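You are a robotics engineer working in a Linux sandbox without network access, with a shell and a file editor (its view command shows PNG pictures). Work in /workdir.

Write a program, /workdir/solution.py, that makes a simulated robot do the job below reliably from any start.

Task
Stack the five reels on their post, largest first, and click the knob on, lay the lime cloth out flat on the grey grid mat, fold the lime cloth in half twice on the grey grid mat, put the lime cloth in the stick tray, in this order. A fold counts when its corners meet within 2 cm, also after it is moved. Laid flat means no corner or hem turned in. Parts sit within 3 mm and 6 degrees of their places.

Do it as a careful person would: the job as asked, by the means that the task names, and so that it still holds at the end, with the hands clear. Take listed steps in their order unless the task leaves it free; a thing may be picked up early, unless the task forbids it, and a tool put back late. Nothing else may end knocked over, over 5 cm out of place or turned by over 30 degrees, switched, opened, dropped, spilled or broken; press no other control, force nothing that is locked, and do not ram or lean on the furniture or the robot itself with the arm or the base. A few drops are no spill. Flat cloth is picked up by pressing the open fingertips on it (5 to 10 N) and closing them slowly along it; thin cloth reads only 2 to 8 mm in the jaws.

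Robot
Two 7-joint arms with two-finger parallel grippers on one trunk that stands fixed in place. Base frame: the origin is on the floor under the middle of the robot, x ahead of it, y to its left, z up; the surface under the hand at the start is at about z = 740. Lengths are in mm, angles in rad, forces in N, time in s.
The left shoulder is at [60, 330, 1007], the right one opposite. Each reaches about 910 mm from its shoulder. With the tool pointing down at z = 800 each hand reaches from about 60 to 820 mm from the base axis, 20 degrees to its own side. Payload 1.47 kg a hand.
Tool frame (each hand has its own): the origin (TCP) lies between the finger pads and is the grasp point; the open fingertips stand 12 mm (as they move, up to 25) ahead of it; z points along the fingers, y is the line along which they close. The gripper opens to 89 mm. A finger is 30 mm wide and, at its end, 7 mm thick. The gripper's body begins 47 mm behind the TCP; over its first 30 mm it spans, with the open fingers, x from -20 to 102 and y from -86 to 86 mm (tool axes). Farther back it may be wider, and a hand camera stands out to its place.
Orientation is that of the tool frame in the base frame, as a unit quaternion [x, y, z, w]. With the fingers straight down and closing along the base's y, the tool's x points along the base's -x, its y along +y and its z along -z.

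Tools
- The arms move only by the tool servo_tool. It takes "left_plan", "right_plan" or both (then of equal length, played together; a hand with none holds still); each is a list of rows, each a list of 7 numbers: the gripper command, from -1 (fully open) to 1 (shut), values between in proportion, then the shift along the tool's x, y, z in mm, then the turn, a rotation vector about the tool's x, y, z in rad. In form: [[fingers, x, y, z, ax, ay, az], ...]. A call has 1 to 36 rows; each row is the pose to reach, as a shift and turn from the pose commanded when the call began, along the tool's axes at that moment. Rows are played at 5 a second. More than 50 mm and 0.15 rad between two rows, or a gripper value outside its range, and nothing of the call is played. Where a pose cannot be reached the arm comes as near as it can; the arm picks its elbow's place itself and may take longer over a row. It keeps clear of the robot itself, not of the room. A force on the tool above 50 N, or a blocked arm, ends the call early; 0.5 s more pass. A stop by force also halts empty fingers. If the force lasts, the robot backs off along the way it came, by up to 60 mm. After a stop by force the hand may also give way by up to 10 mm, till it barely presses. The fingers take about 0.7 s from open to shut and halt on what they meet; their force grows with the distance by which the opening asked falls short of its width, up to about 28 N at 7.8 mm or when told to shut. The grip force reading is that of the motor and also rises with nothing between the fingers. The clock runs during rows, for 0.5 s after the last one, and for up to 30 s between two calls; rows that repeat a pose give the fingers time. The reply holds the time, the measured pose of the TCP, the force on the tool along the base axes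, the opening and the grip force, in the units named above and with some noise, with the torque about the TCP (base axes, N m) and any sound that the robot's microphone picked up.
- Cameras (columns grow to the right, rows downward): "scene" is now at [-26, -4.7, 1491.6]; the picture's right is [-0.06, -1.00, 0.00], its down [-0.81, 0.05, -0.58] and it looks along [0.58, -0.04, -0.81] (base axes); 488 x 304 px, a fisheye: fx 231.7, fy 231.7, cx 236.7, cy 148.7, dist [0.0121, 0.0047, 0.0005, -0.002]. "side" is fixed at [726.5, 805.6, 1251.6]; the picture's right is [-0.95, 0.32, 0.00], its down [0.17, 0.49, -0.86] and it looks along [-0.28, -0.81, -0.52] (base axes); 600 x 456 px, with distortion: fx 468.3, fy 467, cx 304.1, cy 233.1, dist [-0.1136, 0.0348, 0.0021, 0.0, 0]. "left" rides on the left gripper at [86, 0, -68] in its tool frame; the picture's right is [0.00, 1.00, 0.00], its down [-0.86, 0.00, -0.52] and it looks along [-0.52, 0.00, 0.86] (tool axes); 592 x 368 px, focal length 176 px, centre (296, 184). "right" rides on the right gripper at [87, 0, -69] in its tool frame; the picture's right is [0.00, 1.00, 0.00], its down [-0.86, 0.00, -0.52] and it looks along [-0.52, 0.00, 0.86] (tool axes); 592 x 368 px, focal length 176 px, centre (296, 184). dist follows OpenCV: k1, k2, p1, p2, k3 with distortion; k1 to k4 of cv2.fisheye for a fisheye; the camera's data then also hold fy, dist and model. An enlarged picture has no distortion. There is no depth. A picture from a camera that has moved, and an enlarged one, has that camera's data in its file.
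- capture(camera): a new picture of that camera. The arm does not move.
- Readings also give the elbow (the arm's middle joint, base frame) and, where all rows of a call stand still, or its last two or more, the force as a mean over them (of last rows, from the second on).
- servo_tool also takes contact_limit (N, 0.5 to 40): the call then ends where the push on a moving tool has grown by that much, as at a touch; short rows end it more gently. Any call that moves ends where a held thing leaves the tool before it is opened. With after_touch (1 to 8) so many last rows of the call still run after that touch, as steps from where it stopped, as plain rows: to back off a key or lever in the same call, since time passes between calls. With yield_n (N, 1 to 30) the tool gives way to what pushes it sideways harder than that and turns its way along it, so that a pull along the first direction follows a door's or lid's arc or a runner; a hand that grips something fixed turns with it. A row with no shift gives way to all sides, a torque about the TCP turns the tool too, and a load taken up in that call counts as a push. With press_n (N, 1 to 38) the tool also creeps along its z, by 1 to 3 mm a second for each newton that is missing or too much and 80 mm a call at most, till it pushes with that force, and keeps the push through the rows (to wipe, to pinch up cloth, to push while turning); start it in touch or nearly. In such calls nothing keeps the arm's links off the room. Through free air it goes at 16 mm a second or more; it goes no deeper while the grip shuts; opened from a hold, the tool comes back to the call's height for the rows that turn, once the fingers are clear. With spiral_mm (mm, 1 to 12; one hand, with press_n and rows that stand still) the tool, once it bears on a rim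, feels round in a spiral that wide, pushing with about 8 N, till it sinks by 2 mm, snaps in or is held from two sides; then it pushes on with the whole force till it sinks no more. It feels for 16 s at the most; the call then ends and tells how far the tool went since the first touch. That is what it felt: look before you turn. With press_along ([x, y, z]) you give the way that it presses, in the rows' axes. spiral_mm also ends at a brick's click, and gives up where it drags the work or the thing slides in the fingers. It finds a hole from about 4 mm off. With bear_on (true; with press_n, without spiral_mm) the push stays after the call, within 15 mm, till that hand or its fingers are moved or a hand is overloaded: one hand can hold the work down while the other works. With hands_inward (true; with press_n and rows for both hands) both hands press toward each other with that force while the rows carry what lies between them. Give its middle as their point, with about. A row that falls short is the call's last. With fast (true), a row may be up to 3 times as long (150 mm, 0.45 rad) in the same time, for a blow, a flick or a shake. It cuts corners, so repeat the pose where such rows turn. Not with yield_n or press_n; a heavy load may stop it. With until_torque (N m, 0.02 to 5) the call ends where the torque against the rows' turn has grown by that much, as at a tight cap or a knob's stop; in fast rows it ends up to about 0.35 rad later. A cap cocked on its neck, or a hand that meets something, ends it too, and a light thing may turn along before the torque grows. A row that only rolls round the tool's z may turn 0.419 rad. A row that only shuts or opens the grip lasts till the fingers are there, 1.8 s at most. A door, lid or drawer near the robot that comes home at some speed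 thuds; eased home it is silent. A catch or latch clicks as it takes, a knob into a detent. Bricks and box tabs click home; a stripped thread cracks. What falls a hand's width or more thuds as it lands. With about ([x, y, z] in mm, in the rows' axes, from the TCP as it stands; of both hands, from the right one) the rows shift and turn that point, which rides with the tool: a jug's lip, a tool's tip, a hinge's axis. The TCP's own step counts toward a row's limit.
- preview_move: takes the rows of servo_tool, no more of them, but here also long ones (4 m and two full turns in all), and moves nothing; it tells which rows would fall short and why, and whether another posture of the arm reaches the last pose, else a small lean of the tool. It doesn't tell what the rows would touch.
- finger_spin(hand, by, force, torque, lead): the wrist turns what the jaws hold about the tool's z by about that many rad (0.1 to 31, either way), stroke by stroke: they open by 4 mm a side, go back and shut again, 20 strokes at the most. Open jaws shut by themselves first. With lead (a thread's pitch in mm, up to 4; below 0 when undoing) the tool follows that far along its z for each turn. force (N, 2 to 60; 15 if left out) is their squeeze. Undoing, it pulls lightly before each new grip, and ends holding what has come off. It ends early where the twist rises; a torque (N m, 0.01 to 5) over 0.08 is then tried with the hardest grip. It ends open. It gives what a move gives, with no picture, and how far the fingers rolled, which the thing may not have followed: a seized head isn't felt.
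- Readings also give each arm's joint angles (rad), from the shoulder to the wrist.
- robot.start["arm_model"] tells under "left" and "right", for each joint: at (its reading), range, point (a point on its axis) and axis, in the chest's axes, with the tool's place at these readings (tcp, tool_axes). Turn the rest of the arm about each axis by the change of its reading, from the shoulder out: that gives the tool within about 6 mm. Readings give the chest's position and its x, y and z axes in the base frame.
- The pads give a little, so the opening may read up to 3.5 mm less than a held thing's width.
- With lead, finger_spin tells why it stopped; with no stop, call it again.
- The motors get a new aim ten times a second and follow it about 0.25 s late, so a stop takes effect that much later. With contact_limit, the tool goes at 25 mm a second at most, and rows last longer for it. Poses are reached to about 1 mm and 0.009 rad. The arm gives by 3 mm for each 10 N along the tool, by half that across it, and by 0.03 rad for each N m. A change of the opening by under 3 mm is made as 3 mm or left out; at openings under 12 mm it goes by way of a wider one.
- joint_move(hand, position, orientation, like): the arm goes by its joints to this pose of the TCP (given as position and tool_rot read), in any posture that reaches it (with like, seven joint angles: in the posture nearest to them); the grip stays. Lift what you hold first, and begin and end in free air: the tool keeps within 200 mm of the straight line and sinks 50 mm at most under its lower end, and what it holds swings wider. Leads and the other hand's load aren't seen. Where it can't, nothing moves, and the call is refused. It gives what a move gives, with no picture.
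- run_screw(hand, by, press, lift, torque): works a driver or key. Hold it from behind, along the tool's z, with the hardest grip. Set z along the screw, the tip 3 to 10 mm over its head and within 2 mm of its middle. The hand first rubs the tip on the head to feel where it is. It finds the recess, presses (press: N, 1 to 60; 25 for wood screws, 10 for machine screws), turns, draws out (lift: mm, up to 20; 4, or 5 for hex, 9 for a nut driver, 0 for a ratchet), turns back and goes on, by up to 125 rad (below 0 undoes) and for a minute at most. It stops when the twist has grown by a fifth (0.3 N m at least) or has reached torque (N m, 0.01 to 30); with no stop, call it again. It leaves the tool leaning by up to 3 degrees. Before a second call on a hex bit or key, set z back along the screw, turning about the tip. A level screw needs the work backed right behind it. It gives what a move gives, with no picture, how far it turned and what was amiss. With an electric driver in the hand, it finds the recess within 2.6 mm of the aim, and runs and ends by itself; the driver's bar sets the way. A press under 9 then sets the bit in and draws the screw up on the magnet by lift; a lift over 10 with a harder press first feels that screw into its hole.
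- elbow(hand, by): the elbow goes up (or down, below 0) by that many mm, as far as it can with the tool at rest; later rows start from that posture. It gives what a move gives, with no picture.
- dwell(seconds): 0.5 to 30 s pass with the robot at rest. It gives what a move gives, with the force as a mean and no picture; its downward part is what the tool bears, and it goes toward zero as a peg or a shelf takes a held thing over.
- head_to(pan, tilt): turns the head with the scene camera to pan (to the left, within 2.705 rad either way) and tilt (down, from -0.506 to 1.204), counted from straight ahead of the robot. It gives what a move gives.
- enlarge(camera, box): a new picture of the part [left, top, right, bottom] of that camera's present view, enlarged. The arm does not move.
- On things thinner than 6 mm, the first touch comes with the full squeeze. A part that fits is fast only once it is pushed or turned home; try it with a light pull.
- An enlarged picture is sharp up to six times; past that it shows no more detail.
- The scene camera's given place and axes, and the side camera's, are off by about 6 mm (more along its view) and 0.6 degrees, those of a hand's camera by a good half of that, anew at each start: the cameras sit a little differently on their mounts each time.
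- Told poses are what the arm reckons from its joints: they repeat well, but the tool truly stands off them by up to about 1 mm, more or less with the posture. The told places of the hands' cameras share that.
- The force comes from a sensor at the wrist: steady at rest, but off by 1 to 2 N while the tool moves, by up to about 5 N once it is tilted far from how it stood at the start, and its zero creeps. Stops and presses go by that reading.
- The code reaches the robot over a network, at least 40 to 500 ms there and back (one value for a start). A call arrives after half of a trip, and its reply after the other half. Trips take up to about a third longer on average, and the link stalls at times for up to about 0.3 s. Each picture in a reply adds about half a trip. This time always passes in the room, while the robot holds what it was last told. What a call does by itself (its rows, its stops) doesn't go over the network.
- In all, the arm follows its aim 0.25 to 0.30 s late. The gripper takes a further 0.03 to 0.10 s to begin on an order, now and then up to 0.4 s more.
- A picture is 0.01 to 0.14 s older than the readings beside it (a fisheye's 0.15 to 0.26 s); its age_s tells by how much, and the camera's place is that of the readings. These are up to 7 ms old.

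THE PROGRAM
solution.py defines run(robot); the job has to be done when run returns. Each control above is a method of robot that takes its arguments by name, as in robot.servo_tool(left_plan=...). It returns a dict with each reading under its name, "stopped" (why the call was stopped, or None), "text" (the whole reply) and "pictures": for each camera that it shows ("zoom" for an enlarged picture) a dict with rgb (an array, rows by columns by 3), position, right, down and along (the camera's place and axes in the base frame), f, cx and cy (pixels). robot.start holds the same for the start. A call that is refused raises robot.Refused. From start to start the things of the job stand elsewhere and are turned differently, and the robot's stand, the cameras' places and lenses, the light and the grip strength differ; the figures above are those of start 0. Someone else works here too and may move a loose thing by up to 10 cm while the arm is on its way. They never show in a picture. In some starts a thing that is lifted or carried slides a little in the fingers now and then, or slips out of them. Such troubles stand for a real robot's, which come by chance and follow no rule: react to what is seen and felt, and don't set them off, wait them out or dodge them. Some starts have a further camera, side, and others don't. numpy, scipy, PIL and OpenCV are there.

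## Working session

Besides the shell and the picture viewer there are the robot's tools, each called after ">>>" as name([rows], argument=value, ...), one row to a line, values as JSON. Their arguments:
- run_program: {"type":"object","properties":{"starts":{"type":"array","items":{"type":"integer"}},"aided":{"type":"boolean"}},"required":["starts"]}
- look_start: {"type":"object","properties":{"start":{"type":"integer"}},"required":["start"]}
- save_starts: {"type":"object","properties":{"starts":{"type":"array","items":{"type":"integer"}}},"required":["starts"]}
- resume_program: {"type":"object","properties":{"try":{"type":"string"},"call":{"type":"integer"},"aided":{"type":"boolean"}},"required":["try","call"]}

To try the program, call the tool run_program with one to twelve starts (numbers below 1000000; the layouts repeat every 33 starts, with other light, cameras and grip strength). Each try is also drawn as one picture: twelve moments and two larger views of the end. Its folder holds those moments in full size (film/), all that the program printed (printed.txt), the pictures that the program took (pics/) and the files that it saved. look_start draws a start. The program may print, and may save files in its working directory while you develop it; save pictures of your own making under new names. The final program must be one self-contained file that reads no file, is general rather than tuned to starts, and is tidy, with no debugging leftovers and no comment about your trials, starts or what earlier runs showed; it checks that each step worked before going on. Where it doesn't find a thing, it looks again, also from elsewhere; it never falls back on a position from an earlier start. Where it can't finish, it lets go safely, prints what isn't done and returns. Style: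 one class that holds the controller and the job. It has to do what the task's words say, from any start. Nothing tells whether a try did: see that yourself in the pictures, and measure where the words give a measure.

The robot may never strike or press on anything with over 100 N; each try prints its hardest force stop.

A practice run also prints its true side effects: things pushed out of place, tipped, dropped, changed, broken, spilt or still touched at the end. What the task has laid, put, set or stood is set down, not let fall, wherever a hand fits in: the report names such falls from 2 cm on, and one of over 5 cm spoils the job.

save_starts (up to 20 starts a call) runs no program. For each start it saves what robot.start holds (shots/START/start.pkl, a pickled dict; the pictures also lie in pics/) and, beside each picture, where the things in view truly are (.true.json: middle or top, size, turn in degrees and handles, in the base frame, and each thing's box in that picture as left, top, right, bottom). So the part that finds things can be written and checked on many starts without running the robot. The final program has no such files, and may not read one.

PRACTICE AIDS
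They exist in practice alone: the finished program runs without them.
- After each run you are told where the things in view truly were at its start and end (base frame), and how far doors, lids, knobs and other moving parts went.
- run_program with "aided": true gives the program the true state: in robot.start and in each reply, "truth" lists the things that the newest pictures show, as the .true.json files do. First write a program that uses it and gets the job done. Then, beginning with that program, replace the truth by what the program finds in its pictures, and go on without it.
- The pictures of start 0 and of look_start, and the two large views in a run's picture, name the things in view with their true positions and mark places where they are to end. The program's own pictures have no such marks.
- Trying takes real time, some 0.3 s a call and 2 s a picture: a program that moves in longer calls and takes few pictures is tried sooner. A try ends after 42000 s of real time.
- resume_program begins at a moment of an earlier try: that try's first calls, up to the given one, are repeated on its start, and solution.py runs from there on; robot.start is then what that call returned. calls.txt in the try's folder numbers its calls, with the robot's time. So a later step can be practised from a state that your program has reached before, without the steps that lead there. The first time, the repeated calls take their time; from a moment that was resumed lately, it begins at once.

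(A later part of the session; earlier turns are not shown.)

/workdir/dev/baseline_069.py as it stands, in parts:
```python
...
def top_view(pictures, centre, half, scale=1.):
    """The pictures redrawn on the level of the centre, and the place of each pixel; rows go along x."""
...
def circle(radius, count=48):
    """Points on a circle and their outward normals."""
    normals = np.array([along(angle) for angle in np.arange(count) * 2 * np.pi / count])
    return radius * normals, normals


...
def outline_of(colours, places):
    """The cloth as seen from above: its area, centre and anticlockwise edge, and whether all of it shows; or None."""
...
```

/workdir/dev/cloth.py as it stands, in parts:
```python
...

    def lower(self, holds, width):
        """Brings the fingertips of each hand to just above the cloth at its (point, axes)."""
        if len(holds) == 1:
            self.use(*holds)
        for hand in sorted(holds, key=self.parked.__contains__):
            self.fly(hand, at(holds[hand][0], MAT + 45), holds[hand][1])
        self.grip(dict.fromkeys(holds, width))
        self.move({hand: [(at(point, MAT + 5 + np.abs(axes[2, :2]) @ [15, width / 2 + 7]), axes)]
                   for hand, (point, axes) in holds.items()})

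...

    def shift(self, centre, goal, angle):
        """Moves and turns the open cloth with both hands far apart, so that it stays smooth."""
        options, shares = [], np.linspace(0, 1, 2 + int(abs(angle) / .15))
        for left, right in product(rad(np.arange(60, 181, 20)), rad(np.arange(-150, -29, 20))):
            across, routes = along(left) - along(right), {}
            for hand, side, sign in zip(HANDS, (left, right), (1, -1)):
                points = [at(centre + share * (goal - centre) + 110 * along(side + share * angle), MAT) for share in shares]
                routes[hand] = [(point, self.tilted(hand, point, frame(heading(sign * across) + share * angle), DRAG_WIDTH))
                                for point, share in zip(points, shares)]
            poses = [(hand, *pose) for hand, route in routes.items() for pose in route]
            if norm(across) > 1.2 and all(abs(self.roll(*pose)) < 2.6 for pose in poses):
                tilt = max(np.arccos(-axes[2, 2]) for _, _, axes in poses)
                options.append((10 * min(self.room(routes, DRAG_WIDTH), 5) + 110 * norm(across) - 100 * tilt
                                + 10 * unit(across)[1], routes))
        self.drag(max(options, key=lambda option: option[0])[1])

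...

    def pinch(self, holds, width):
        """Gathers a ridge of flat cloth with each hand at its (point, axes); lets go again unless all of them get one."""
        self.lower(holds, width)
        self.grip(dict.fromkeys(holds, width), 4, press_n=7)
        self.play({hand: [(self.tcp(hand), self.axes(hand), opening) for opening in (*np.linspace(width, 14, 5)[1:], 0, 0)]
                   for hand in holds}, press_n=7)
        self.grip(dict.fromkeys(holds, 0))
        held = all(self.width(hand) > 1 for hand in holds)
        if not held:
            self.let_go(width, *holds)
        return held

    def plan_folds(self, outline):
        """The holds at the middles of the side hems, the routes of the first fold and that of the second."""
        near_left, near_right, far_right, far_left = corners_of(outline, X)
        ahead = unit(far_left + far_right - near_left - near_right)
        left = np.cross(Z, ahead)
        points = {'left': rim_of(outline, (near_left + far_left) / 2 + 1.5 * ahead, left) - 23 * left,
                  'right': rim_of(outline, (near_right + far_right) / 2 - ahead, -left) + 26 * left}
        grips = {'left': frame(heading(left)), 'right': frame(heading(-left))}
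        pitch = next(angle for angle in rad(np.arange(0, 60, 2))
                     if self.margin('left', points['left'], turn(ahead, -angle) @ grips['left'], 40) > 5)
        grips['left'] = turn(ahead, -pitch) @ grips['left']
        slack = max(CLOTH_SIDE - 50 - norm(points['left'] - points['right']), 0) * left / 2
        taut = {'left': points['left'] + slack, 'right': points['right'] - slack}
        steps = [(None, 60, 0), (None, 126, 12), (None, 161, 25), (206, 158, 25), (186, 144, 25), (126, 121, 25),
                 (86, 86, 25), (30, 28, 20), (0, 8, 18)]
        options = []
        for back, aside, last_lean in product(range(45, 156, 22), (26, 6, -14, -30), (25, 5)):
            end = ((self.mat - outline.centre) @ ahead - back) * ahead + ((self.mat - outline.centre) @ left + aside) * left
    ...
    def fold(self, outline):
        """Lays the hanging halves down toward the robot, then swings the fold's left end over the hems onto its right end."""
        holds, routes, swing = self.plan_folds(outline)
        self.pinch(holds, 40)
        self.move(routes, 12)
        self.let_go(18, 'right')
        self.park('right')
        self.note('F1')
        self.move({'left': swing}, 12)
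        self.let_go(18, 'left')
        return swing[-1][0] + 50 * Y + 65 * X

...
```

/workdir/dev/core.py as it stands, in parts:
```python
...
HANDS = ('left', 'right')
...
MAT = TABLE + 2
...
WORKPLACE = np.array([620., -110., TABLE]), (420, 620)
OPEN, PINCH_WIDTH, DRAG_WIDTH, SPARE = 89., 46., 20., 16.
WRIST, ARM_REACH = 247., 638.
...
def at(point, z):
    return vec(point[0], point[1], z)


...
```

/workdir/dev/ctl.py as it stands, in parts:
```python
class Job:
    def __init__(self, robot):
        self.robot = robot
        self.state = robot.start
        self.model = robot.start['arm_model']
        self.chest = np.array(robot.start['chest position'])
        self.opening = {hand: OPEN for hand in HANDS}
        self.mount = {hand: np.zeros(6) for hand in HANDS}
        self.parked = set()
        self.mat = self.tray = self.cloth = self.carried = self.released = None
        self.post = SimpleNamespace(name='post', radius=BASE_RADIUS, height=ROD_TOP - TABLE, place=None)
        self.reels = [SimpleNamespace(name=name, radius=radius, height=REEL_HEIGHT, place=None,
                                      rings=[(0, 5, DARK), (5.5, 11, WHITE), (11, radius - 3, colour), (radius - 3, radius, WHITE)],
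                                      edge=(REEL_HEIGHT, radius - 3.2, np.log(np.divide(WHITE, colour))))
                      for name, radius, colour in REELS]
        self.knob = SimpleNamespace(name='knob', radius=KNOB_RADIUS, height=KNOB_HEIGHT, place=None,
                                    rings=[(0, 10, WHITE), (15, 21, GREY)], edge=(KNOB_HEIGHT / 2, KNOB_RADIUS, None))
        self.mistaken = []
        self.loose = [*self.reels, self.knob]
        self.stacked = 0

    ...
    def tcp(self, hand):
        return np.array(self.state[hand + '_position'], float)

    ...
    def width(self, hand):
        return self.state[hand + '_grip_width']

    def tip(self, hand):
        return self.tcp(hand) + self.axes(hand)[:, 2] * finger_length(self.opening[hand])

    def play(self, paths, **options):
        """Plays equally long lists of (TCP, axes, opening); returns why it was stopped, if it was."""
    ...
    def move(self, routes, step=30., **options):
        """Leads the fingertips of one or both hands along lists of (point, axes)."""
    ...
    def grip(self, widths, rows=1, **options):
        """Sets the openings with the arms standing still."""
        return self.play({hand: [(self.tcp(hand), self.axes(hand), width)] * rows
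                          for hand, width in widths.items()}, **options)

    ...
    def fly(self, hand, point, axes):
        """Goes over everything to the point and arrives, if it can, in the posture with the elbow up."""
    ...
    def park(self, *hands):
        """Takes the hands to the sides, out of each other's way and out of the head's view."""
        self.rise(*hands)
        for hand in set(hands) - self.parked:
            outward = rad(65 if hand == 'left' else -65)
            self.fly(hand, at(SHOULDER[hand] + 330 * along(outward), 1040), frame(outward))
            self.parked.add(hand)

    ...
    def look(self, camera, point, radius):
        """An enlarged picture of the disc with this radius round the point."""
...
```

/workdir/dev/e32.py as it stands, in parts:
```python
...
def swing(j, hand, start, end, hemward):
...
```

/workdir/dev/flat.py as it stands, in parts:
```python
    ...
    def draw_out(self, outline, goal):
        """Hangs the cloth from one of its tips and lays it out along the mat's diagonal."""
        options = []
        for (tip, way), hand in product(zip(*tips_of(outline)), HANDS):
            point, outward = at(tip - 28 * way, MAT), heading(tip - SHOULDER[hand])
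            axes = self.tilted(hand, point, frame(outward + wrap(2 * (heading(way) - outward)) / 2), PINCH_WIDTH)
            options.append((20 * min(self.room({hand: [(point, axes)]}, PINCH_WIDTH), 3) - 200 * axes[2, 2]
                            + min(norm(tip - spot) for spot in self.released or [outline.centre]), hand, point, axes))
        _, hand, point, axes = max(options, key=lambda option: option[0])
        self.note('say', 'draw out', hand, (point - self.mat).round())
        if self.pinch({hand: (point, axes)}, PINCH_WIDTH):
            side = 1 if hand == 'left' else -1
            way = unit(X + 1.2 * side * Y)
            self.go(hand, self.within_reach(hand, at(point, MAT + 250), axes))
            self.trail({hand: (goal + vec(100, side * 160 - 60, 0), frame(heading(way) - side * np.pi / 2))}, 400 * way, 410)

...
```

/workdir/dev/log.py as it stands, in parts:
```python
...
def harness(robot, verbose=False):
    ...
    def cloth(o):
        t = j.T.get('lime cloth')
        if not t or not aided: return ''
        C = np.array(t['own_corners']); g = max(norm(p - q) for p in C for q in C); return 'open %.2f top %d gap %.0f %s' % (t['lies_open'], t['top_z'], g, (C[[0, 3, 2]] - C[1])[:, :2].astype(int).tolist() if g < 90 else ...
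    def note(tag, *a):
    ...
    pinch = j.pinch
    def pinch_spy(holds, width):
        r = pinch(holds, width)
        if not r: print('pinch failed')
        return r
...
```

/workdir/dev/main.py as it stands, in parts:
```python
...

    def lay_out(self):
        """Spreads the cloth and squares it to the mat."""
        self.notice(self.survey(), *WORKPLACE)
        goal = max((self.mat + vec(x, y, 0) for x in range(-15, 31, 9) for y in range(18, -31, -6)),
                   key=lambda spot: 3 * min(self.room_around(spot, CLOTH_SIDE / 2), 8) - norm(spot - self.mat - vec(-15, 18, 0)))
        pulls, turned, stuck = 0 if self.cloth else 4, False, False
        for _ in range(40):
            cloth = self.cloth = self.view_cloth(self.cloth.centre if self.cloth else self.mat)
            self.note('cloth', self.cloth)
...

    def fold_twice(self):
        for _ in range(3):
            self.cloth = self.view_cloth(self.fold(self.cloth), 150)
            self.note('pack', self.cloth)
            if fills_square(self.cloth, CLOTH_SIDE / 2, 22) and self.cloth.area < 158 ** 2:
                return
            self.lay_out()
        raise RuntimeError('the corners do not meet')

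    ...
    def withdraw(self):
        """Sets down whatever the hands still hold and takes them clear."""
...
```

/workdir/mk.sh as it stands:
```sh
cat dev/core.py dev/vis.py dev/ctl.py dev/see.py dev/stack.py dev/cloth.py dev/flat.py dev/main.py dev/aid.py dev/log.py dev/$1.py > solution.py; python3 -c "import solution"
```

```bash
cd /workdir && python3 - <<'E'
import re
c=open('dev/cloth.py').read()
a=c.index('    def lower(self'); b=c.index('    def shift(self')
c=c[:a]+'''    def hover(self, holds, width):
        """Brings each hand, opened to the width, over its (point, axes) on the cloth."""
        for hand in sorted(holds, key=self.parked.__contains__):
            self.fly(hand, at(holds[hand][0], MAT + 45), holds[hand][1])
        self.grip(dict.fromkeys(holds, width))

    def press(self, holds, width, force):
        """Presses the fingertips of each hand on the cloth at its (point, axes)."""
        self.move({hand: [(at(point, MAT + 5 + np.abs(axes[2, :2]) @ [15, width / 2 + 7]), axes)]
                   for hand, (point, axes) in holds.items()})
        self.grip(dict.fromkeys(holds, width), 4, press_n=force)

    def let_go(self, width, *hands):
        self.grip(dict.fromkeys(hands, width))
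        self.move({hand: [(self.tip(hand) - 60 * self.axes(hand)[:, 2], self.axes(hand))] for hand in hands}, 15)

    def drag(self, routes):
        """Presses the fingertips on the cloth and leads them along the routes."""
        holds = {hand: route[0] for hand, route in routes.items()}
        self.hover(holds, DRAG_WIDTH)
        self.press(holds, DRAG_WIDTH, 3)
        self.move({hand: [(at(point, self.tip(hand)[2]), axes) for point, axes in route[1:]]
                   for hand, route in routes.items()}, 12, press_n=3)
        self.let_go(DRAG_WIDTH, *routes)

'''+c[b:]
a=c.index('    def pinch(self'); b=c.index('    def plan_folds(self')
c=c[:a]+'''    def lies_still(self, outline):
        """Whether the hands' cameras see the flat cloth nowhere beyond this outline."""
        seen = outline_of(*top_view([self.look(hand, outline.centre, 260) for hand in HANDS], outline.centre, 280))
        ways = circle(1, 8)[1].T
        self.note('say', 'still', seen and ((seen.edge @ ways).max(0) - (outline.edge @ ways).max(0)).round().astype(int))
        return seen is not None and ((seen.edge @ ways).max(0) - (outline.edge @ ways).max(0)).max() < 12

    def pinch(self, holds):
        """Gathers a ridge of flat cloth with each hand at its (point, axes); tells whether all of them got one."""
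        self.press(holds, PINCH_WIDTH, 7)
        openings = (*np.linspace(PINCH_WIDTH, 14, 5)[1:], 0, 0)
        self.play({hand: [(self.tcp(hand), self.axes(hand), opening) for opening in openings] for hand in holds}, press_n=7)
        self.grip(dict.fromkeys(holds, 0))
        return all(self.width(hand) > 1 for hand in holds)

'''+c[b:]
a=c.index('        self.pinch(holds, 40)'); b=c.index('        return swing[-1][0]')
c=c[:a]+'''        self.hover(holds, PINCH_WIDTH)
        if self.lies_still(outline) and self.pinch(holds) and not self.move(routes, 12):
            self.let_go(18, 'right')
            self.park('right')
            self.note('F1')
            self.move({'left': swing}, 12)
            self.let_go(18, 'left')
        else:
            self.withdraw()
'''+c[b:]
c=c.replace("grips['left'], 40)","grips['left'], PINCH_WIDTH)")
open('dev/cloth.py','w').write(c)
m=open('dev/main.py').read(); base=open('dev/baseline_069.py').read()
lay=base[base.index('    def lay_out'):base.index('    def fold_twice')].replace("self.mat)\n            if not fills","self.mat)\n            self.note('cloth', self.cloth)\n            if not fills")
m=m[:m.index('    def lay_out')]+lay+m[m.index('    def fold_twice'):]
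open('dev/main.py','w').write(m)
k=open('dev/core.py').read().replace('89., 46., 20., 16.','89., 40., 20., 16.'); open('dev/core.py','w').write(k)
k=open('dev/ctl.py').read().replace(' = self.released = None',' = None'); open('dev/ctl.py','w').write(k)
l=open('dev/log.py').read().replace('pinch_spy(holds, width)','pinch_spy(holds)').replace('pinch(holds, width)','pinch(holds)'); open('dev/log.py','w').write(l)
E
cp dev/old/flat_v3.py dev/flat.py; grep -n "self.note('cloth'" dev/main.py; sh mk.sh e43
```

```text
11:            self.note('cloth', self.cloth)
```

>>> run_program(starts=[113,114,115,116,117,118,119,120,121,122,123,124], aided=true)

```text
start 113: the program ran to its end; ended at 524 s after 296 calls; force stops 0; side effects: none; picture: runs/085_start113/film.png
truly, at the start (base frame, mm): ribbon post middle [432.0, -61.0, 794.0], turned 46.0 degrees; purple satin reel middle [720.0, -356.0, 748.0], turned 94.0 degrees; orange satin reel middle [491.0, 296.0, 748.0], turned 160.0 degrees; red satin reel middle [445.0, -195.0, 748.0], turned 22.0 degrees; teal satin reel middle [407.0, 168.0, 748.0], turned -23.0 degrees; pink satin reel middle [396.0, -300.0, 748.0], turned -150.0 degrees; post knob middle [638.0, -350.0, 750.0], turned -24.0 degrees; lime cloth middle [672.0, -57.0, 754.0], its own corners [[574.0, 27.0, 743.0], [590.0, -185.0, 743.0], [780.0, -125.0, 743.0], [717.0, 66.0, 743.0]], 45% lying open; grey grid mat top [685.0, -55.0, 742.0], turned 90.0 degrees; stick tray top [715.0, 250.0, 745.0], turned -80.0 degrees; stick tray middle [715.0, 250.0, 753.0], turned -80.0 degrees
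truly, at the end (base frame, mm): ribbon post middle [433.0, -61.0, 794.0], turned 46.0 degrees; purple satin reel middle [432.0, -61.0, 764.0], turned 130.0 degrees; orange satin reel middle [432.0, -60.0, 780.0], turned 139.0 degrees; red satin reel middle [432.0, -60.0, 796.0], turned 36.0 degrees; teal satin reel middle [432.0, -60.0, 812.0], turned -46.0 degrees; pink satin reel middle [432.0, -61.0, 828.0], turned -136.0 degrees; post knob middle [433.0, -61.0, 847.0], turned 14.0 degrees; lime cloth middle [719.0, 242.0, 749.0], its own corners [[817.0, 208.0, 748.0], [810.0, 203.0, 746.0], [810.0, 201.0, 747.0], [807.0, 197.0, 747.0]], 27% lying open; grey grid mat top [685.0, -55.0, 742.0], turned 90.0 degrees; stick tray top [715.0, 250.0, 745.0], turned -80.0 degrees; brown shipping carton right bottom flap middle [462.0, 785.0, 745.0], turned to -0.0 degrees (shut 90.0, open 0.0); brown shipping carton back bottom flap middle [458.0, 820.0, 752.0], turned to 0.0 degrees (shut 90.0, open 0.0)
truly, parts that move: brown shipping carton right bottom flap turns from 90 (shut) to 0 (open) degrees: -0 at the start, -0 to -0 on the way, -0 at the end; brown shipping carton back bottom flap turns from 90 (shut) to 0 (open) degrees: 0 at the start, 0 to 0 on the way, 0 at the end
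  stop: servo_tool stopped in row 7 (right hand): the held thing left the tool; the commanded pose 
ora r60/30 r50 0.85 LOST orange reel
kno r-15/30 r238 0.51 held 0.59 [1.  1.5 0. ] rod 0.68 [-0.2 -0.2] gap 3.4 p14 snap 846.6 seat 0.40 [ 1.  -0.5]
lay at call 206
c194 c278 cloth 293 [301 294 296 297] yaw 2 [-14  12] open 1.00 top 748 gap 423 
still [-1  1  1 -2  0 -7  1 -8]; F1 [[55, 161], [54, 159], [65, -137], [64, -139]]
pack 151 [165 145 151 151] yaw 0 [-12 -69] open 0.26 top 768 gap 10 [[-2, -7], [-8, -6], [-2, -2]]
stowed 150 [151 148 154 147] yaw 23 [ 4 -6] open 0.27 top 772 gap 15 [[7, 5], [-3, -6], [0, -2]]

start 114: the program ran to its end; ended at 426 s after 260 calls; force stops 0; side effects: none; picture: runs/085_start114/film.png
truly, at the start (base frame, mm): ribbon post middle [496.0, 49.0, 794.0], turned -134.0 degrees; purple satin reel middle [361.0, -336.0, 748.0], turned -99.0 degrees; orange satin reel middle [366.0, 72.0, 748.0], turned -93.0 degrees; red satin reel middle [578.0, -579.0, 748.0], turned -5.0 degrees; teal satin reel middle [358.0, -22.0, 748.0], turned 148.0 degrees; pink satin reel middle [446.0, -433.0, 748.0], turned 108.0 degrees; post knob middle [631.0, -436.0, 750.0], turned 136.0 degrees; lime cloth middle [601.0, -228.0, 742.0], its own corners [[391.0, -159.0, 741.0], [528.0, -428.0, 741.0], [801.0, -295.0, 743.0], [663.0, -26.0, 745.0]], 100% lying open; grey grid mat top [635.0, -205.0, 742.0], turned 90.0 degrees; stick tray top [732.0, 137.0, 744.0], turned -91.0 degrees; stick tray middle [732.0, 137.0, 752.0], turned -91.0 degrees; yellow painting t-shirt middle [590.0, -820.0, 765.0], its own corners (two of the hem, then the upper outer ends) [[579.0, -842.0, 741.0], [574.0, -819.0, 793.0], [539.0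, -903.0, 741.0], [550.0, -724.0, 741.0]], the middle of its top edge [716.0, -881.0, 747.0], 21% lying open; red tape gun middle [466.0, 444.0, 769.0], turned 10.0 degrees
truly, at the end (base frame, mm): ribbon post middle [498.0, 50.0, 794.0], turned -134.0 degrees; purple satin reel middle [497.0, 49.0, 764.0], turned -73.0 degrees; orange satin reel middle [498.0, 49.0, 780.0], turned -112.0 degrees; red satin reel middle [498.0, 49.0, 796.0], turned 50.0 degrees; teal satin reel middle [498.0, 49.0, 812.0], turned 159.0 degrees; pink satin reel middle [498.0, 49.0, 828.0], turned 89.0 degrees; post knob middle [498.0, 49.0, 848.0], turned 171.0 degrees; lime cloth middle [725.0, 131.0, 747.0], its own corners [[807.0, 62.0, 748.0], [799.0, 65.0, 745.0], [799.0, 62.0, 746.0], [793.0, 58.0, 746.0]], 28% lying open; grey grid mat top [635.0, -205.0, 742.0], turned 90.0 degrees; stick tray top [732.0, 137.0, 744.0], turned -91.0 degrees; brown shipping carton back bottom flap middle [408.0, 670.0, 752.0], turned to 0.0 degrees (shut 90.0, open 0.0); brown shipping carton right bottom flap middle [412.0, 635.0, 745.0], turned to -0.0 degrees (shut 90.0, open 0.0); brown shipping carton back wall middle [502.0, 670.0, 752.0], turned to 178.0 degrees (shut 90.0, open 0.0); brown shipping carton front bottom flap middle [408.0, 840.0, 742.0], turned to 0.0 degrees (shut 90.0, open 0.0)
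truly, parts that move: brown shipping carton back bottom flap turns from 90 (shut) to 0 (open) degrees: 0 at the start, 0 to 0 on the way, 0 at the end; brown shipping carton right bottom flap turns from 90 (shut) to 0 (open) degrees: -0 at the start, -0 to -0 on the way, -0 at the end; brown shipping carton back wall turns from 90 (shut) to 0 (open) degrees: 178 at the start, 178 to 178 on the way, 178 at the end; brown shipping carton front bottom flap turns from 90 (shut) to 0 (open) degrees: 0 at the start, 0 to 0 on the way, 0 at the end; brown shipping carton left bottom flap turns from 90 (shut) to 0 (open) degrees: 0 at the start, 0 to 0 on the way, 0 at the end; brown shipping carton right wall turns from 90 (shut) to 0 (open) degrees: 2 at the start, 2 to 2 on the way, 2 at the end; brown shipping carton right top flap turns from 90 (shut) to 0 (open) degrees: -0 at the start, -0 to -0 on the way, -0 at the end
kno r0/30 r257 0.57 held 0.56 [-0.2 -1.   0. ] rod 0.65 [0.2 0. ] gap 2.5 p14 None 847.6 p26 None 844.3 p38 None 844.3 seat 0.42 [2.8 1.8]
lay at call 184
cloth 298 [302 299 302 303] yaw 27 [-34 -22] open 1.00 top 745 gap 432 
cloth 298 [301 301 302 302] yaw -0 [-16  18] open 1.00 top 745 gap 431 
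still [-5 -1  1  2  0 -3  1 -7]; F1 [[-29, 146], [-32, 142], [-24, -157], [-24, -160]]
pack 152 [162 145 152 154] yaw -1 [-99 -90] open 0.26 top 768 gap 13 [[3, -12], [-9, -10], [0, -4]]
stowed 150 [155 146 150 147] yaw 2 [-8 -6] open 0.28 top 764 gap 15 [[8, -3], [-6, -7], [0, -3]]

start 115: the program ran to its end; ended at 408 s after 260 calls; force stops 0; side effects: none; picture: runs/085_start115/film.png
truly, at the start (base frame, mm): ribbon post middle [441.0, 197.0, 794.0], turned 55.0 degrees; purple satin reel middle [856.0, -390.0, 748.0], turned -75.0 degrees; orange satin reel middle [402.0, 66.0, 748.0], turned -162.0 degrees; red satin reel middle [355.0, -183.0, 748.0], turned 61.0 degrees; teal satin reel middle [544.0, 325.0, 748.0], turned -123.0 degrees; pink satin reel middle [520.0, -343.0, 748.0], turned -98.0 degrees; post knob middle [662.0, -358.0, 750.0], turned -53.0 degrees; lime cloth middle [739.0, -88.0, 742.0], its own corners [[566.0, 51.0, 743.0], [600.0, -249.0, 743.0], [902.0, -221.0, 741.0], [868.0, 79.0, 745.0]], 100% lying open; grey grid mat top [685.0, -105.0, 742.0], turned 90.0 degrees; stick tray top [766.0, 254.0, 744.0], turned -89.0 degrees; yellow painting t-shirt middle [640.0, -719.0, 765.0], its own corners (two of the hem, then the upper outer ends) [[630.0, -742.0, 741.0], [624.0, -719.0, 793.0], [590.0, -803.0, 741.0], [600.0, -623.0, 741.0]], the middle of its top edge [767.0, -780.0, 747.0], 21% lying open
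truly, at the end (base frame, mm): ribbon post middle [442.0, 197.0, 794.0], turned 55.0 degrees; purple satin reel middle [442.0, 197.0, 764.0], turned -22.0 degrees; orange satin reel middle [441.0, 197.0, 780.0], turned -153.0 degrees; red satin reel middle [441.0, 197.0, 796.0], turned 121.0 degrees; teal satin reel middle [442.0, 197.0, 812.0], turned -123.0 degrees; pink satin reel middle [442.0, 197.0, 828.0], turned -45.0 degrees; post knob middle [442.0, 197.0, 847.0], turned 33.0 degrees; lime cloth middle [767.0, 253.0, 747.0], its own corners [[848.0, 188.0, 748.0], [848.0, 193.0, 745.0], [848.0, 188.0, 745.0], [835.0, 187.0, 747.0]], 27% lying open; grey grid mat top [685.0, -105.0, 742.0], turned 90.0 degrees; stick tray top [766.0, 253.0, 744.0], turned -89.0 degrees; brown shipping carton right bottom flap middle [462.0, 735.0, 745.0], turned to -0.0 degrees (shut 90.0, open 0.0); brown shipping carton back bottom flap middle [458.0, 770.0, 752.0], turned to 0.0 degrees (shut 90.0, open 0.0)
truly, parts that move: brown shipping carton right bottom flap turns from 90 (shut) to 0 (open) degrees: -0 at the start, -0 to -0 on the way, -0 at the end; brown shipping carton back bottom flap turns from 90 (shut) to 0 (open) degrees: 0 at the start, 0 to 0 on the way, 0 at the end; brown shipping carton right top flap turns from 90 (shut) to 0 (open) degrees: -0 at the start, -0 to -0 on the way, -0 at the end; brown shipping carton back top flap turns from 90 (shut) to 0 (open) degrees: 0 at the start, 0 to 0 on the way, 0 at the end
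kno r-15/30 r276 0.54 held 0.57 [ 1.2 -1.8  0. ] rod 0.70 [-0.5 -1.2] gap 2.3 p14 snap 844.6 seat 0.42 [ 0.  -1.5]
lay at call 182
cloth 299 [305 301 302 301] yaw 5 [53 17] open 1.00 top 745 gap 432 
cloth 298 [304 301 302 302] yaw -0 [-15  19] open 1.00 top 745 gap 432 
still [  0   2  -1  -4  -2  -6   1 -14]; F1 [[41, 185], [36, 180], [43, -118], [43, -121]]
pack 152 [163 145 153 154] yaw -2 [-31 -52] open 0.27 top 770 gap 11 [[3, -10], [-8, -7], [0, -5]]
stowed 150 [147 153 147 152] yaw 9 [-2 -6] open 0.27 top 765 gap 14 [[0, -5], [-13, -6], [0, -5]]

start 116: the program ran to its end; ended at 405 s after 271 calls; force stops 0; side effects: none; picture: runs/085_start116/film.png
truly, at the start (base frame, mm): ribbon post middle [361.0, -120.0, 794.0], turned 106.0 degrees; purple satin reel middle [393.0, -262.0, 748.0], turned -172.0 degrees; orange satin reel middle [491.0, 93.0, 748.0], turned 95.0 degrees; red satin reel middle [664.0, -470.0, 748.0], turned -99.0 degrees; teal satin reel middle [390.0, 224.0, 748.0], turned 98.0 degrees; pink satin reel middle [461.0, -257.0, 748.0], turned 70.0 degrees; post knob middle [433.0, -359.0, 750.0], turned 24.0 degrees; lime cloth middle [677.0, -177.0, 742.0], its own corners [[498.0, -45.0, 743.0], [545.0, -344.0, 743.0], [846.0, -303.0, 743.0], [799.0, -5.0, 745.0]], 100% lying open; grey grid mat top [685.0, -205.0, 742.0], turned 90.0 degrees; stick tray top [738.0, 141.0, 744.0], turned -85.0 degrees; stick tray middle [738.0, 141.0, 752.0], turned -85.0 degrees; red tape gun middle [516.0, 444.0, 769.0], turned 10.0 degrees
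truly, at the end (base frame, mm): ribbon post middle [361.0, -122.0, 794.0], turned 107.0 degrees; purple satin reel middle [361.0, -122.0, 764.0], turned 177.0 degrees; orange satin reel middle [361.0, -122.0, 780.0], turned 106.0 degrees; red satin reel middle [361.0, -122.0, 796.0], turned -45.0 degrees; teal satin reel middle [361.0, -122.0, 812.0], turned 93.0 degrees; pink satin reel middle [361.0, -122.0, 828.0], turned 102.0 degrees; post knob middle [361.0, -122.0, 847.0], turned 11.0 degrees; lime cloth middle [736.0, 136.0, 747.0], its own corners [[822.0, 70.0, 747.0], [813.0, 74.0, 745.0], [813.0, 71.0, 746.0], [808.0, 68.0, 746.0]], 27% lying open; grey grid mat top [685.0, -205.0, 742.0], turned 90.0 degrees; stick tray top [738.0, 141.0, 744.0], turned -85.0 degrees; brown shipping carton back bottom flap middle [458.0, 670.0, 752.0], turned to 0.0 degrees (shut 90.0, open 0.0); brown shipping carton right bottom flap middle [462.0, 635.0, 745.0], turned to -0.0 degrees (shut 90.0, open 0.0)
truly, parts that move: brown shipping carton back bottom flap turns from 90 (shut) to 0 (open) degrees: 0 at the start, 0 to 0 on the way, 0 at the end; brown shipping carton right bottom flap turns from 90 (shut) to 0 (open) degrees: -0 at the start, -0 to -0 on the way, -0 at the end; brown shipping carton right top flap turns from 90 (shut) to 0 (open) degrees: -0 at the start, -0 to -0 on the way, -0 at the end; brown shipping carton back top flap turns from 90 (shut) to 0 (open) degrees: 0 at the start, 0 to 0 on the way, 0 at the end
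tray 0.44 [741. 141.]
lay at call 197
cloth 298 [303 300 302 301] yaw 8 [-9 28] open 1.00 top 745 gap 433 
cloth 297 [298 302 302 303] yaw 4 [-10  22] open 1.00 top 745 gap 430 
still [ -3 -15  -5  -6  -3  -8   0  -1]; F1 [[-41, 185], [-44, 179], [-15, -117], [-16, -120]]
pack 152 [164 143 155 154] yaw 1 [-97 -56] open 0.27 top 768 gap 11 [[1, -11], [-7, -9], [0, -4]]
tray 0.43 [739. 142.]
stowed 149 [152 144 154 149] yaw 5 [-4 -4] open 0.27 top 764 gap 14 [[9, -4], [-5, -6], [0, -3]]

start 117: the program ran to its end; ended at 472 s after 317 calls; force stops 0; side effects: none; picture: runs/085_start117/film.png
truly, at the start (base frame, mm): ribbon post middle [446.0, -254.0, 794.0], turned -83.0 degrees; purple satin reel middle [573.0, -582.0, 748.0], turned -124.0 degrees; orange satin reel middle [359.0, -8.0, 748.0], turned 4.0 degrees; red satin reel middle [705.0, -574.0, 748.0], turned -8.0 degrees; teal satin reel middle [565.0, 114.0, 748.0], turned 121.0 degrees; pink satin reel middle [472.0, -477.0, 748.0], turned -93.0 degrees; post knob middle [585.0, -464.0, 750.0], turned -1.0 degrees; lime cloth middle [689.0, -234.0, 742.0], its own corners [[512.0, -100.0, 743.0], [555.0, -399.0, 743.0], [856.0, -362.0, 743.0], [813.0, -63.0, 745.0]], 100% lying open; grey grid mat top [685.0, -255.0, 742.0], turned 90.0 degrees; stick tray top [735.0, 70.0, 744.0], turned -90.0 degrees; stick tray middle [735.0, 70.0, 752.0], turned -90.0 degrees; red tape gun middle [516.0, 394.0, 769.0], turned 10.0 degrees
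truly, at the end (base frame, mm): ribbon post middle [445.0, -253.0, 794.0], turned -83.0 degrees; purple satin reel middle [446.0, -253.0, 764.0], turned -49.0 degrees; orange satin reel middle [445.0, -252.0, 780.0], turned -8.0 degrees; red satin reel middle [445.0, -253.0, 796.0], turned 38.0 degrees; teal satin reel middle [445.0, -253.0, 812.0], turned 125.0 degrees; pink satin reel middle [445.0, -253.0, 828.0], turned 13.0 degrees; post knob middle [445.0, -253.0, 847.0], turned 57.0 degrees; lime cloth middle [723.0, 66.0, 747.0], its own corners [[800.0, -10.0, 747.0], [791.0, -5.0, 745.0], [790.0, -7.0, 745.0], [789.0, -12.0, 746.0]], 27% lying open; grey grid mat top [685.0, -255.0, 742.0], turned 90.0 degrees; stick tray top [735.0, 70.0, 744.0], turned -90.0 degrees; brown shipping carton back bottom flap middle [458.0, 620.0, 752.0], turned to 0.0 degrees (shut 90.0, open 0.0); brown shipping carton right bottom flap middle [462.0, 585.0, 745.0], turned to -0.0 degrees (shut 90.0, open 0.0); brown shipping carton front bottom flap middle [458.0, 790.0, 742.0], turned to 0.0 degrees (shut 90.0, open 0.0)
truly, parts that move: brown shipping carton back bottom flap turns from 90 (shut) to 0 (open) degrees: 0 at the start, 0 to 0 on the way, 0 at the end; brown shipping carton right bottom flap turns from 90 (shut) to 0 (open) degrees: -0 at the start, -0 to -0 on the way, -0 at the end; brown shipping carton front bottom flap turns from 90 (shut) to 0 (open) degrees: 0 at the start, 0 to 0 on the way, 0 at the end; brown shipping carton left bottom flap turns from 90 (shut) to 0 (open) degrees: 0 at the start, 0 to 0 on the way, 0 at the end; brown shipping carton right top flap turns from 90 (shut) to 0 (open) degrees: -0 at the start, -0 to -0 on the way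, -0 at the end
  stop: servo_tool stopped in row 7 (right hand): the held thing left the tool; the commanded pose 
tea l-30/30 r13 0.86 tea r45/30 r48 0.86 LOST teal reel
  stop: joint_move stopped (right hand): the held thing left the tool; the commanded pose is now th
tea r45/30 r50 0.86 LOST teal reel
kno r-15/30 r131 0.54 held 0.56 [2.8 3.  0. ] rod 0.69 [ 0.  -0.2] gap 2.6 p14 snap 847.3 seat 0.41 [ 1.2 -1.5]
lay at call 243
cloth 299 [304 302 303 303] yaw 7 [ 3 20] open 1.00 top 745 gap 432 
cloth 299 [303 302 301 303] yaw -0 [-15  18] open 1.00 top 745 gap 433 
still [  0  -7  -2 -20  -6 -42   1 -37]; F1 [[-2, 189], [-7, 183], [-2, -114], [-3, -118]]
pack 152 [160 149 150 153] yaw -5 [-81 -54] open 0.27 top 769 gap 18 [[-4, -17], [-7, -17], [-1, -3]]
stowed 150 [153 145 161 149] yaw -3 [-12  -4] open 0.27 top 766 gap 11 [[9, -5], [-2, -7], [-1, -2]]

start 118: the program ran to its end; ended at 349 s after 264 calls; force stops 0; side effects: none; picture: runs/085_start118/film.png
truly, at the start (base frame, mm): ribbon post middle [381.0, -161.0, 794.0], turned -79.0 degrees; purple satin reel middle [400.0, -346.0, 748.0], turned -32.0 degrees; orange satin reel middle [400.0, 155.0, 748.0], turned 39.0 degrees; red satin reel middle [386.0, -506.0, 748.0], turned -175.0 degrees; teal satin reel middle [487.0, 138.0, 748.0], turned -142.0 degrees; pink satin reel middle [623.0, -517.0, 748.0], turned 162.0 degrees; post knob middle [659.0, -446.0, 750.0], turned -150.0 degrees; lime cloth middle [635.0, -229.0, 742.0], its own corners [[490.0, -60.0, 743.0], [468.0, -362.0, 743.0], [771.0, -390.0, 743.0], [793.0, -89.0, 745.0]], 100% lying open; grey grid mat top [635.0, -205.0, 742.0], turned 90.0 degrees; stick tray top [733.0, 136.0, 744.0], turned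 -94.0 degrees; stick tray middle [733.0, 136.0, 752.0], turned -94.0 degrees
truly, at the end (base frame, mm): ribbon post middle [382.0, -162.0, 794.0], turned -80.0 degrees; purple satin reel middle [383.0, -162.0, 764.0], turned -30.0 degrees; orange satin reel middle [383.0, -162.0, 780.0], turned 40.0 degrees; red satin reel middle [383.0, -161.0, 796.0], turned 168.0 degrees; teal satin reel middle [383.0, -162.0, 812.0], turned -137.0 degrees; pink satin reel middle [383.0, -161.0, 828.0], turned -134.0 degrees; post knob middle [672.0, -520.0, 751.0], turned 165.0 degrees; lime cloth middle [635.0, -229.0, 742.0], its own corners [[490.0, -60.0, 743.0], [468.0, -362.0, 743.0], [771.0, -390.0, 743.0], [793.0, -89.0, 745.0]], 100% lying open; grey grid mat top [635.0, -205.0, 742.0], turned 90.0 degrees; stick tray top [733.0, 136.0, 744.0], turned -94.0 degrees; brown shipping carton back bottom flap middle [408.0, 670.0, 752.0], turned to 0.0 degrees (shut 90.0, open 0.0); brown shipping carton right bottom flap middle [412.0, 635.0, 745.0], turned to -0.0 degrees (shut 90.0, open 0.0); brown shipping carton back wall middle [502.0, 670.0, 752.0], turned to 178.0 degrees (shut 90.0, open 0.0); brown shipping carton front bottom flap middle [408.0, 840.0, 742.0], turned to 0.0 degrees (shut 90.0, open 0.0); red tape gun middle [466.0, 444.0, 769.0], turned 10.0 degrees; brown shipping carton left bottom flap middle [412.0, 875.0, 749.0], turned to 0.0 degrees (shut 90.0, open 0.0)
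truly, parts that move: brown shipping carton back bottom flap turns from 90 (shut) to 0 (open) degrees: 0 at the start, 0 to 0 on the way, 0 at the end; brown shipping carton right bottom flap turns from 90 (shut) to 0 (open) degrees: -0 at the start, -0 to -0 on the way, -0 at the end; brown shipping carton back wall turns from 90 (shut) to 0 (open) degrees: 178 at the start, 178 to 178 on the way, 178 at the end; brown shipping carton front bottom flap turns from 90 (shut) to 0 (open) degrees: 0 at the start, 0 to 0 on the way, 0 at the end; brown shipping carton left bottom flap turns from 90 (shut) to 0 (open) degrees: 0 at the start, 0 to 0 on the way, 0 at the end; brown shipping carton right wall turns from 90 (shut) to 0 (open) degrees: 2 at the start, 2 to 2 on the way, 2 at the end
pur l-60/38 r42 0.85 held 0.85 [1.2 0.3 5.9] rod 0.61 [ 0.2 -2.5] gap 6.4
  stop: servo_tool stopped in row 5 (right hand): the held thing left the tool; the commanded pose 
kno r-15/30 r231 0.56 LOST knob
kno r-15/30 r214 0.38 kno r-15/30 r222 0.37 held 0.47 [-1.  1.  0.] rod 0.63 [0.2 0.2] gap 12.1
held 0.49 [-1.2  0.8  0. ] rod 0.66 [1.  0.2] gap 12.2
held 0.48 [-0.5  1.   0. ] rod 0.66 [0.2 0.2] gap 11.9
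held 0.48 [-1.2  1.   0. ] rod 0.65 [ 1.  -0.5] gap 12.0
held 0.48 [-1.  1.  0.] rod 0.67 [0. 0.] gap 11.9
held 0.48 [-1.2  1.   0. ] rod 0.67 [0.8 0. ] gap 12.0
held 0.47 [-0.5  0.8  0. ] rod 0.68 [0.2 0.2] gap 11.8
held 0.47 [-1.2  1.   0. ] rod 0.67 [ 0.2 -0.8] gap 11.9
ERR [('stack', 851), ('thread', 837)]
Stopped: the knob does not go on the rod. Not done: put the knob on the post, lay the cloth out flat, fold it twice, put it in the tray.

start 119: the program ran to its end; ended at 515 s after 323 calls; force stops 0; side effects: none; picture: runs/085_start119/film.png
truly, at the start (base frame, mm): ribbon post middle [435.0, 60.0, 796.0], turned -76.0 degrees; purple satin reel middle [653.0, -374.0, 748.0], turned -37.0 degrees; orange satin reel middle [523.0, 171.0, 748.0], turned -86.0 degrees; red satin reel middle [356.0, -84.0, 748.0], turned -81.0 degrees; teal satin reel middle [445.0, 289.0, 748.0], turned -83.0 degrees; pink satin reel middle [861.0, -256.0, 748.0], turned -114.0 degrees; post knob middle [352.0, -408.0, 750.0], turned -128.0 degrees; lime cloth middle [658.0, -146.0, 742.0], its own corners [[457.0, -54.0, 743.0], [563.0, -337.0, 741.0], [849.0, -236.0, 741.0], [743.0, 47.0, 745.0]], 100% lying open; grey grid mat top [635.0, -105.0, 742.0], turned 90.0 degrees; stick tray top [701.0, 238.0, 744.0], turned -98.0 degrees; stick tray middle [701.0, 238.0, 752.0], turned -98.0 degrees; red tape gun middle [466.0, 544.0, 769.0], turned 10.0 degrees
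truly, at the end (base frame, mm): ribbon post middle [433.0, 58.0, 795.0], turned -77.0 degrees; purple satin reel middle [434.0, 59.0, 765.0], turned 8.0 degrees; orange satin reel middle [434.0, 58.0, 781.0], turned -71.0 degrees; red satin reel middle [433.0, 58.0, 797.0], turned -55.0 degrees; teal satin reel middle [432.0, 58.0, 813.0], turned -107.0 degrees; pink satin reel middle [431.0, 58.0, 829.0], turned -68.0 degrees; post knob middle [430.0, 58.0, 850.0], turned -88.0 degrees; lime cloth middle [699.0, 236.0, 747.0], its own corners [[763.0, 163.0, 753.0], [769.0, 160.0, 745.0], [768.0, 156.0, 745.0], [751.0, 158.0, 747.0]], 28% lying open; grey grid mat top [635.0, -105.0, 742.0], turned 90.0 degrees; stick tray top [701.0, 238.0, 744.0], turned -98.0 degrees; brown shipping carton right bottom flap middle [412.0, 735.0, 745.0], turned to -0.0 degrees (shut 90.0, open 0.0); brown shipping carton back bottom flap middle [408.0, 770.0, 752.0], turned to 0.0 degrees (shut 90.0, open 0.0); red tape gun middle [466.0, 544.0, 769.0], turned 10.0 degrees
truly, parts that move: brown shipping carton right bottom flap turns from 90 (shut) to 0 (open) degrees: -0 at the start, -0 to -0 on the way, -0 at the end; brown shipping carton back bottom flap turns from 90 (shut) to 0 (open) degrees: 0 at the start, 0 to 0 on the way, 0 at the end; brown shipping carton back wall turns from 90 (shut) to 0 (open) degrees: 178 at the start, 178 to 178 on the way, 178 at the end; brown shipping carton right wall turns from 90 (shut) to 0 (open) degrees: 2 at the start, 2 to 2 on the way, 2 at the end; brown shipping carton right top flap turns from 90 (shut) to 0 (open) degrees: -0 at the start, -0 to -0 on the way, -0 at the end
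kno l-75/30 r320 0.53 held 0.56 [-1.8 -1.8  0. ] rod 0.67 [-3.8 -1. ] gap 3.8 p14 None 850.0 p26 None 846.4 p38 None 846.0 seat 0.44 [-6.2 -2.8]
lay at call 185
cloth 300 [305 302 302 303] yaw 20 [ 22 -41] open 1.00 top 745 gap 432 
cloth 296 [302 268 304 304] yaw 0 [-12  16] open 1.00 top 763 gap 422 
cloth 283 [283 276 300 300] yaw -1 [-12  26] open 0.93 top 762 gap 400 
cloth 295 [294 283 301 301] yaw 0 [-11  17] open 1.00 top 755 gap 424 
cloth 294 [280 293 302 301] yaw 0 [-14  17] open 0.99 top 753 gap 419 
cloth 296 [295 290 301 302] yaw 0 [-10  17] open 1.00 top 752 gap 423 
still [  0  -2   0   3   7 -12   0  -5]; F1 [[85, 179], [84, 176], [84, -119], [83, -123]]
pack 152 [166 146 151 150] yaw -3 [ 11 -53] open 0.26 top 771 gap 13 [[0, -6], [-10, -8], [-1, -4]]
stowed 151 [146 156 137 150] yaw -4 [-6 -4] open 0.28 top 765 gap 18 [[-6, 3], [-18, -2], [-1, -4]]

start 120: the program ran to its end; ended at 413 s after 258 calls; force stops 0; side effects: none; picture: runs/085_start120/film.png
truly, at the start (base frame, mm): ribbon post middle [347.0, 21.0, 794.0], turned 173.0 degrees; purple satin reel middle [508.0, -354.0, 748.0], turned 118.0 degrees; orange satin reel middle [338.0, 195.0, 748.0], turned -85.0 degrees; red satin reel middle [355.0, -192.0, 748.0], turned 7.0 degrees; teal satin reel middle [517.0, 346.0, 748.0], turned 27.0 degrees; pink satin reel middle [639.0, -334.0, 748.0], turned -146.0 degrees; post knob middle [577.0, -296.0, 750.0], turned 92.0 degrees; lime cloth middle [607.0, -84.0, 742.0], its own corners [[404.0, 4.0, 741.0], [516.0, -277.0, 741.0], [800.0, -170.0, 743.0], [688.0, 110.0, 745.0]], 100% lying open; grey grid mat top [635.0, -55.0, 742.0], turned 90.0 degrees; stick tray top [736.0, 294.0, 744.0], turned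 -91.0 degrees; stick tray middle [736.0, 294.0, 752.0], turned -91.0 degrees
truly, at the end (base frame, mm): ribbon post middle [347.0, 21.0, 794.0], turned 173.0 degrees; purple satin reel middle [346.0, 21.0, 764.0], turned 151.0 degrees; orange satin reel middle [347.0, 21.0, 780.0], turned -109.0 degrees; red satin reel middle [346.0, 21.0, 796.0], turned 20.0 degrees; teal satin reel middle [346.0, 21.0, 812.0], turned -20.0 degrees; pink satin reel middle [346.0, 20.0, 828.0], turned -95.0 degrees; post knob middle [347.0, 21.0, 847.0], turned 144.0 degrees; lime cloth middle [734.0, 291.0, 748.0], its own corners [[816.0, 226.0, 747.0], [808.0, 222.0, 745.0], [811.0, 219.0, 746.0], [802.0, 226.0, 747.0]], 27% lying open; grey grid mat top [635.0, -55.0, 742.0], turned 90.0 degrees; stick tray top [736.0, 294.0, 744.0], turned -91.0 degrees; brown shipping carton right bottom flap middle [412.0, 785.0, 745.0], turned to -0.0 degrees (shut 90.0, open 0.0); red tape gun middle [466.0, 594.0, 769.0], turned 10.0 degrees; brown shipping carton back bottom flap middle [408.0, 820.0, 752.0], turned to 0.0 degrees (shut 90.0, open 0.0)
truly, parts that move: brown shipping carton right bottom flap turns from 90 (shut) to 0 (open) degrees: -0 at the start, -0 to -0 on the way, -0 at the end; brown shipping carton back bottom flap turns from 90 (shut) to 0 (open) degrees: 0 at the start, 0 to 0 on the way, 0 at the end; brown shipping carton right top flap turns from 90 (shut) to 0 (open) degrees: -0 at the start, -0 to -0 on the way, -0 at the end
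kno r0/30 r273 0.54 held 0.54 [1.8 2.2 0. ] rod 0.73 [-0.2  0. ] gap 2.2 p14 snap 847.0 seat 0.40 [1. 0.]
lay at call 182
cloth 299 [303 300 303 302] yaw 21 [-28 -30] open 1.00 top 745 gap 433 
cloth 299 [303 301 302 303] yaw 0 [-16  17] open 1.00 top 745 gap 432 
still [  1   1  -1   0  -2 -19   0 -14]; F1 [[81, 185], [77, 181], [87, -118], [88, -121]]
pack 153 [164 149 152 151] yaw 1 [ 10 -47] open 0.27 top 770 gap 10 [[3, -4], [-7, -1], [1, -4]]
stowed 150 [147 152 156 147] yaw 5 [-5 -6] open 0.27 top 765 gap 14 [[8, 4], [-6, 4], [3, -3]]

start 121: the program ran to its end; ended at 458 s after 258 calls; force stops 0; side effects: none; picture: runs/085_start121/film.png
truly, at the start (base frame, mm): ribbon post middle [395.0, -245.0, 794.0], turned 93.0 degrees; purple satin reel middle [550.0, -498.0, 748.0], turned -56.0 degrees; orange satin reel middle [385.0, -111.0, 748.0], turned -160.0 degrees; red satin reel middle [405.0, -333.0, 748.0], turned -122.0 degrees; teal satin reel middle [381.0, 47.0, 748.0], turned -11.0 degrees; pink satin reel middle [481.0, -330.0, 748.0], turned -99.0 degrees; post knob middle [720.0, -520.0, 750.0], turned 20.0 degrees; lime cloth middle [691.0, -236.0, 742.0], its own corners [[540.0, -74.0, 743.0], [530.0, -376.0, 743.0], [833.0, -391.0, 743.0], [843.0, -89.0, 745.0]], 100% lying open; grey grid mat top [685.0, -255.0, 742.0], turned 90.0 degrees; stick tray top [773.0, 78.0, 744.0], turned -95.0 degrees
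truly, at the end (base frame, mm): ribbon post middle [395.0, -245.0, 794.0], turned 93.0 degrees; purple satin reel middle [395.0, -245.0, 764.0], turned 15.0 degrees; orange satin reel middle [395.0, -244.0, 780.0], turned -159.0 degrees; red satin reel middle [395.0, -244.0, 796.0], turned -177.0 degrees; teal satin reel middle [395.0, -244.0, 812.0], turned -2.0 degrees; pink satin reel middle [394.0, -244.0, 828.0], turned -84.0 degrees; post knob middle [395.0, -245.0, 847.0], turned 78.0 degrees; lime cloth middle [769.0, 74.0, 747.0], its own corners [[854.0, 6.0, 748.0], [842.0, 9.0, 745.0], [842.0, 7.0, 745.0], [841.0, 3.0, 746.0]], 27% lying open; grey grid mat top [685.0, -255.0, 742.0], turned 90.0 degrees; stick tray top [773.0, 78.0, 744.0], turned -95.0 degrees; brown shipping carton back bottom flap middle [458.0, 620.0, 752.0], turned to 0.0 degrees (shut 90.0, open 0.0); brown shipping carton right bottom flap middle [462.0, 585.0, 745.0], turned to -0.0 degrees (shut 90.0, open 0.0); brown shipping carton front bottom flap middle [458.0, 790.0, 742.0], turned to 0.0 degrees (shut 90.0, open 0.0)
truly, parts that move: brown shipping carton back bottom flap turns from 90 (shut) to 0 (open) degrees: 0 at the start, 0 to 0 on the way, 0 at the end; brown shipping carton right bottom flap turns from 90 (shut) to 0 (open) degrees: -0 at the start, -0 to -0 on the way, -0 at the end; brown shipping carton front bottom flap turns from 90 (shut) to 0 (open) degrees: 0 at the start, 0 to 0 on the way, 0 at the end; brown shipping carton left bottom flap turns from 90 (shut) to 0 (open) degrees: 0 at the start, 0 to 0 on the way, 0 at the end
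kno r-15/30 r226 0.57 held 0.61 [-0.2 -1.2  0. ] rod 0.67 [-0.2 -0.5] gap 2.9 p14 snap 847.2 seat 0.43 [ 0.5 -1. ]
lay at call 184
cloth 299 [304 302 303 302] yaw -3 [ 5 19] open 1.00 top 745 gap 432 
cloth 299 [303 302 302 302] yaw 1 [-15  19] open 1.00 top 745 gap 432 
still [ -3  -8  -3 -28  -9 -38   0 -41]; F1 [[-27, 185], [-31, 181], [-23, -118], [-23, -120]]
pack 152 [161 148 151 154] yaw -3 [-96 -52] open 0.26 top 765 gap 15 [[-5, -14], [-5, -11], [-1, -3]]
tray 0.48 [771.  82.]
  SHORT servo_tool left hand out of reach, approached as far as the arm can: row 20 (row 20: the arm is stretched; shor
stowed 150 [152 146 161 148] yaw 2 [-3 -6] open 0.27 top 765 gap 13 [[12, -3], [-1, -6], [0, -2]]

start 122: the program ran to its end; ended at 396 s after 255 calls; force stops 0; side effects: none; picture: runs/085_start122/film.png
truly, at the start (base frame, mm): ribbon post middle [498.0, 167.0, 794.0], turned 51.0 degrees; purple satin reel middle [648.0, -529.0, 748.0], turned -128.0 degrees; orange satin reel middle [436.0, -114.0, 749.0], turned -13.0 degrees; red satin reel middle [330.0, -198.0, 748.0], turned 79.0 degrees; teal satin reel middle [410.0, 65.0, 748.0], turned 4.0 degrees; pink satin reel middle [701.0, -427.0, 748.0], turned -45.0 degrees; post knob middle [373.0, -319.0, 750.0], turned 112.0 degrees; lime cloth middle [638.0, -185.0, 742.0], its own corners [[454.0, -62.0, 743.0], [515.0, -358.0, 741.0], [812.0, -303.0, 743.0], [752.0, -7.0, 745.0]], 100% lying open; grey grid mat top [635.0, -155.0, 742.0], turned 90.0 degrees; stick tray top [689.0, 183.0, 744.0], turned -90.0 degrees; stick tray middle [689.0, 183.0, 752.0], turned -90.0 degrees; yellow painting t-shirt middle [590.0, -769.0, 765.0], its own corners (two of the hem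, then the upper outer ends) [[580.0, -792.0, 741.0], [574.0, -769.0, 793.0], [540.0, -853.0, 741.0], [550.0, -673.0, 741.0]], the middle of its top edge [717.0, -830.0, 747.0], 21% lying open; red tape gun middle [466.0, 494.0, 769.0], turned 10.0 degrees
truly, at the end (base frame, mm): ribbon post middle [499.0, 168.0, 794.0], turned 51.0 degrees; purple satin reel middle [500.0, 168.0, 764.0], turned -63.0 degrees; orange satin reel middle [499.0, 168.0, 780.0], turned 28.0 degrees; red satin reel middle [499.0, 168.0, 796.0], turned 134.0 degrees; teal satin reel middle [499.0, 168.0, 812.0], turned 8.0 degrees; pink satin reel middle [499.0, 168.0, 828.0], turned 19.0 degrees; post knob middle [499.0, 168.0, 847.0], turned 138.0 degrees; lime cloth middle [682.0, 178.0, 747.0], its own corners [[763.0, 118.0, 748.0], [751.0, 96.0, 745.0], [752.0, 94.0, 746.0], [749.0, 116.0, 747.0]], 29% lying open; grey grid mat top [635.0, -155.0, 742.0], turned 90.0 degrees; stick tray top [689.0, 183.0, 744.0], turned -90.0 degrees; brown shipping carton back bottom flap middle [408.0, 720.0, 752.0], turned to 0.0 degrees (shut 90.0, open 0.0); brown shipping carton right bottom flap middle [412.0, 685.0, 745.0], turned to -0.0 degrees (shut 90.0, open 0.0); red tape gun middle [466.0, 494.0, 769.0], turned 10.0 degrees; brown shipping carton back wall middle [502.0, 720.0, 752.0], turned to 178.0 degrees (shut 90.0, open 0.0)
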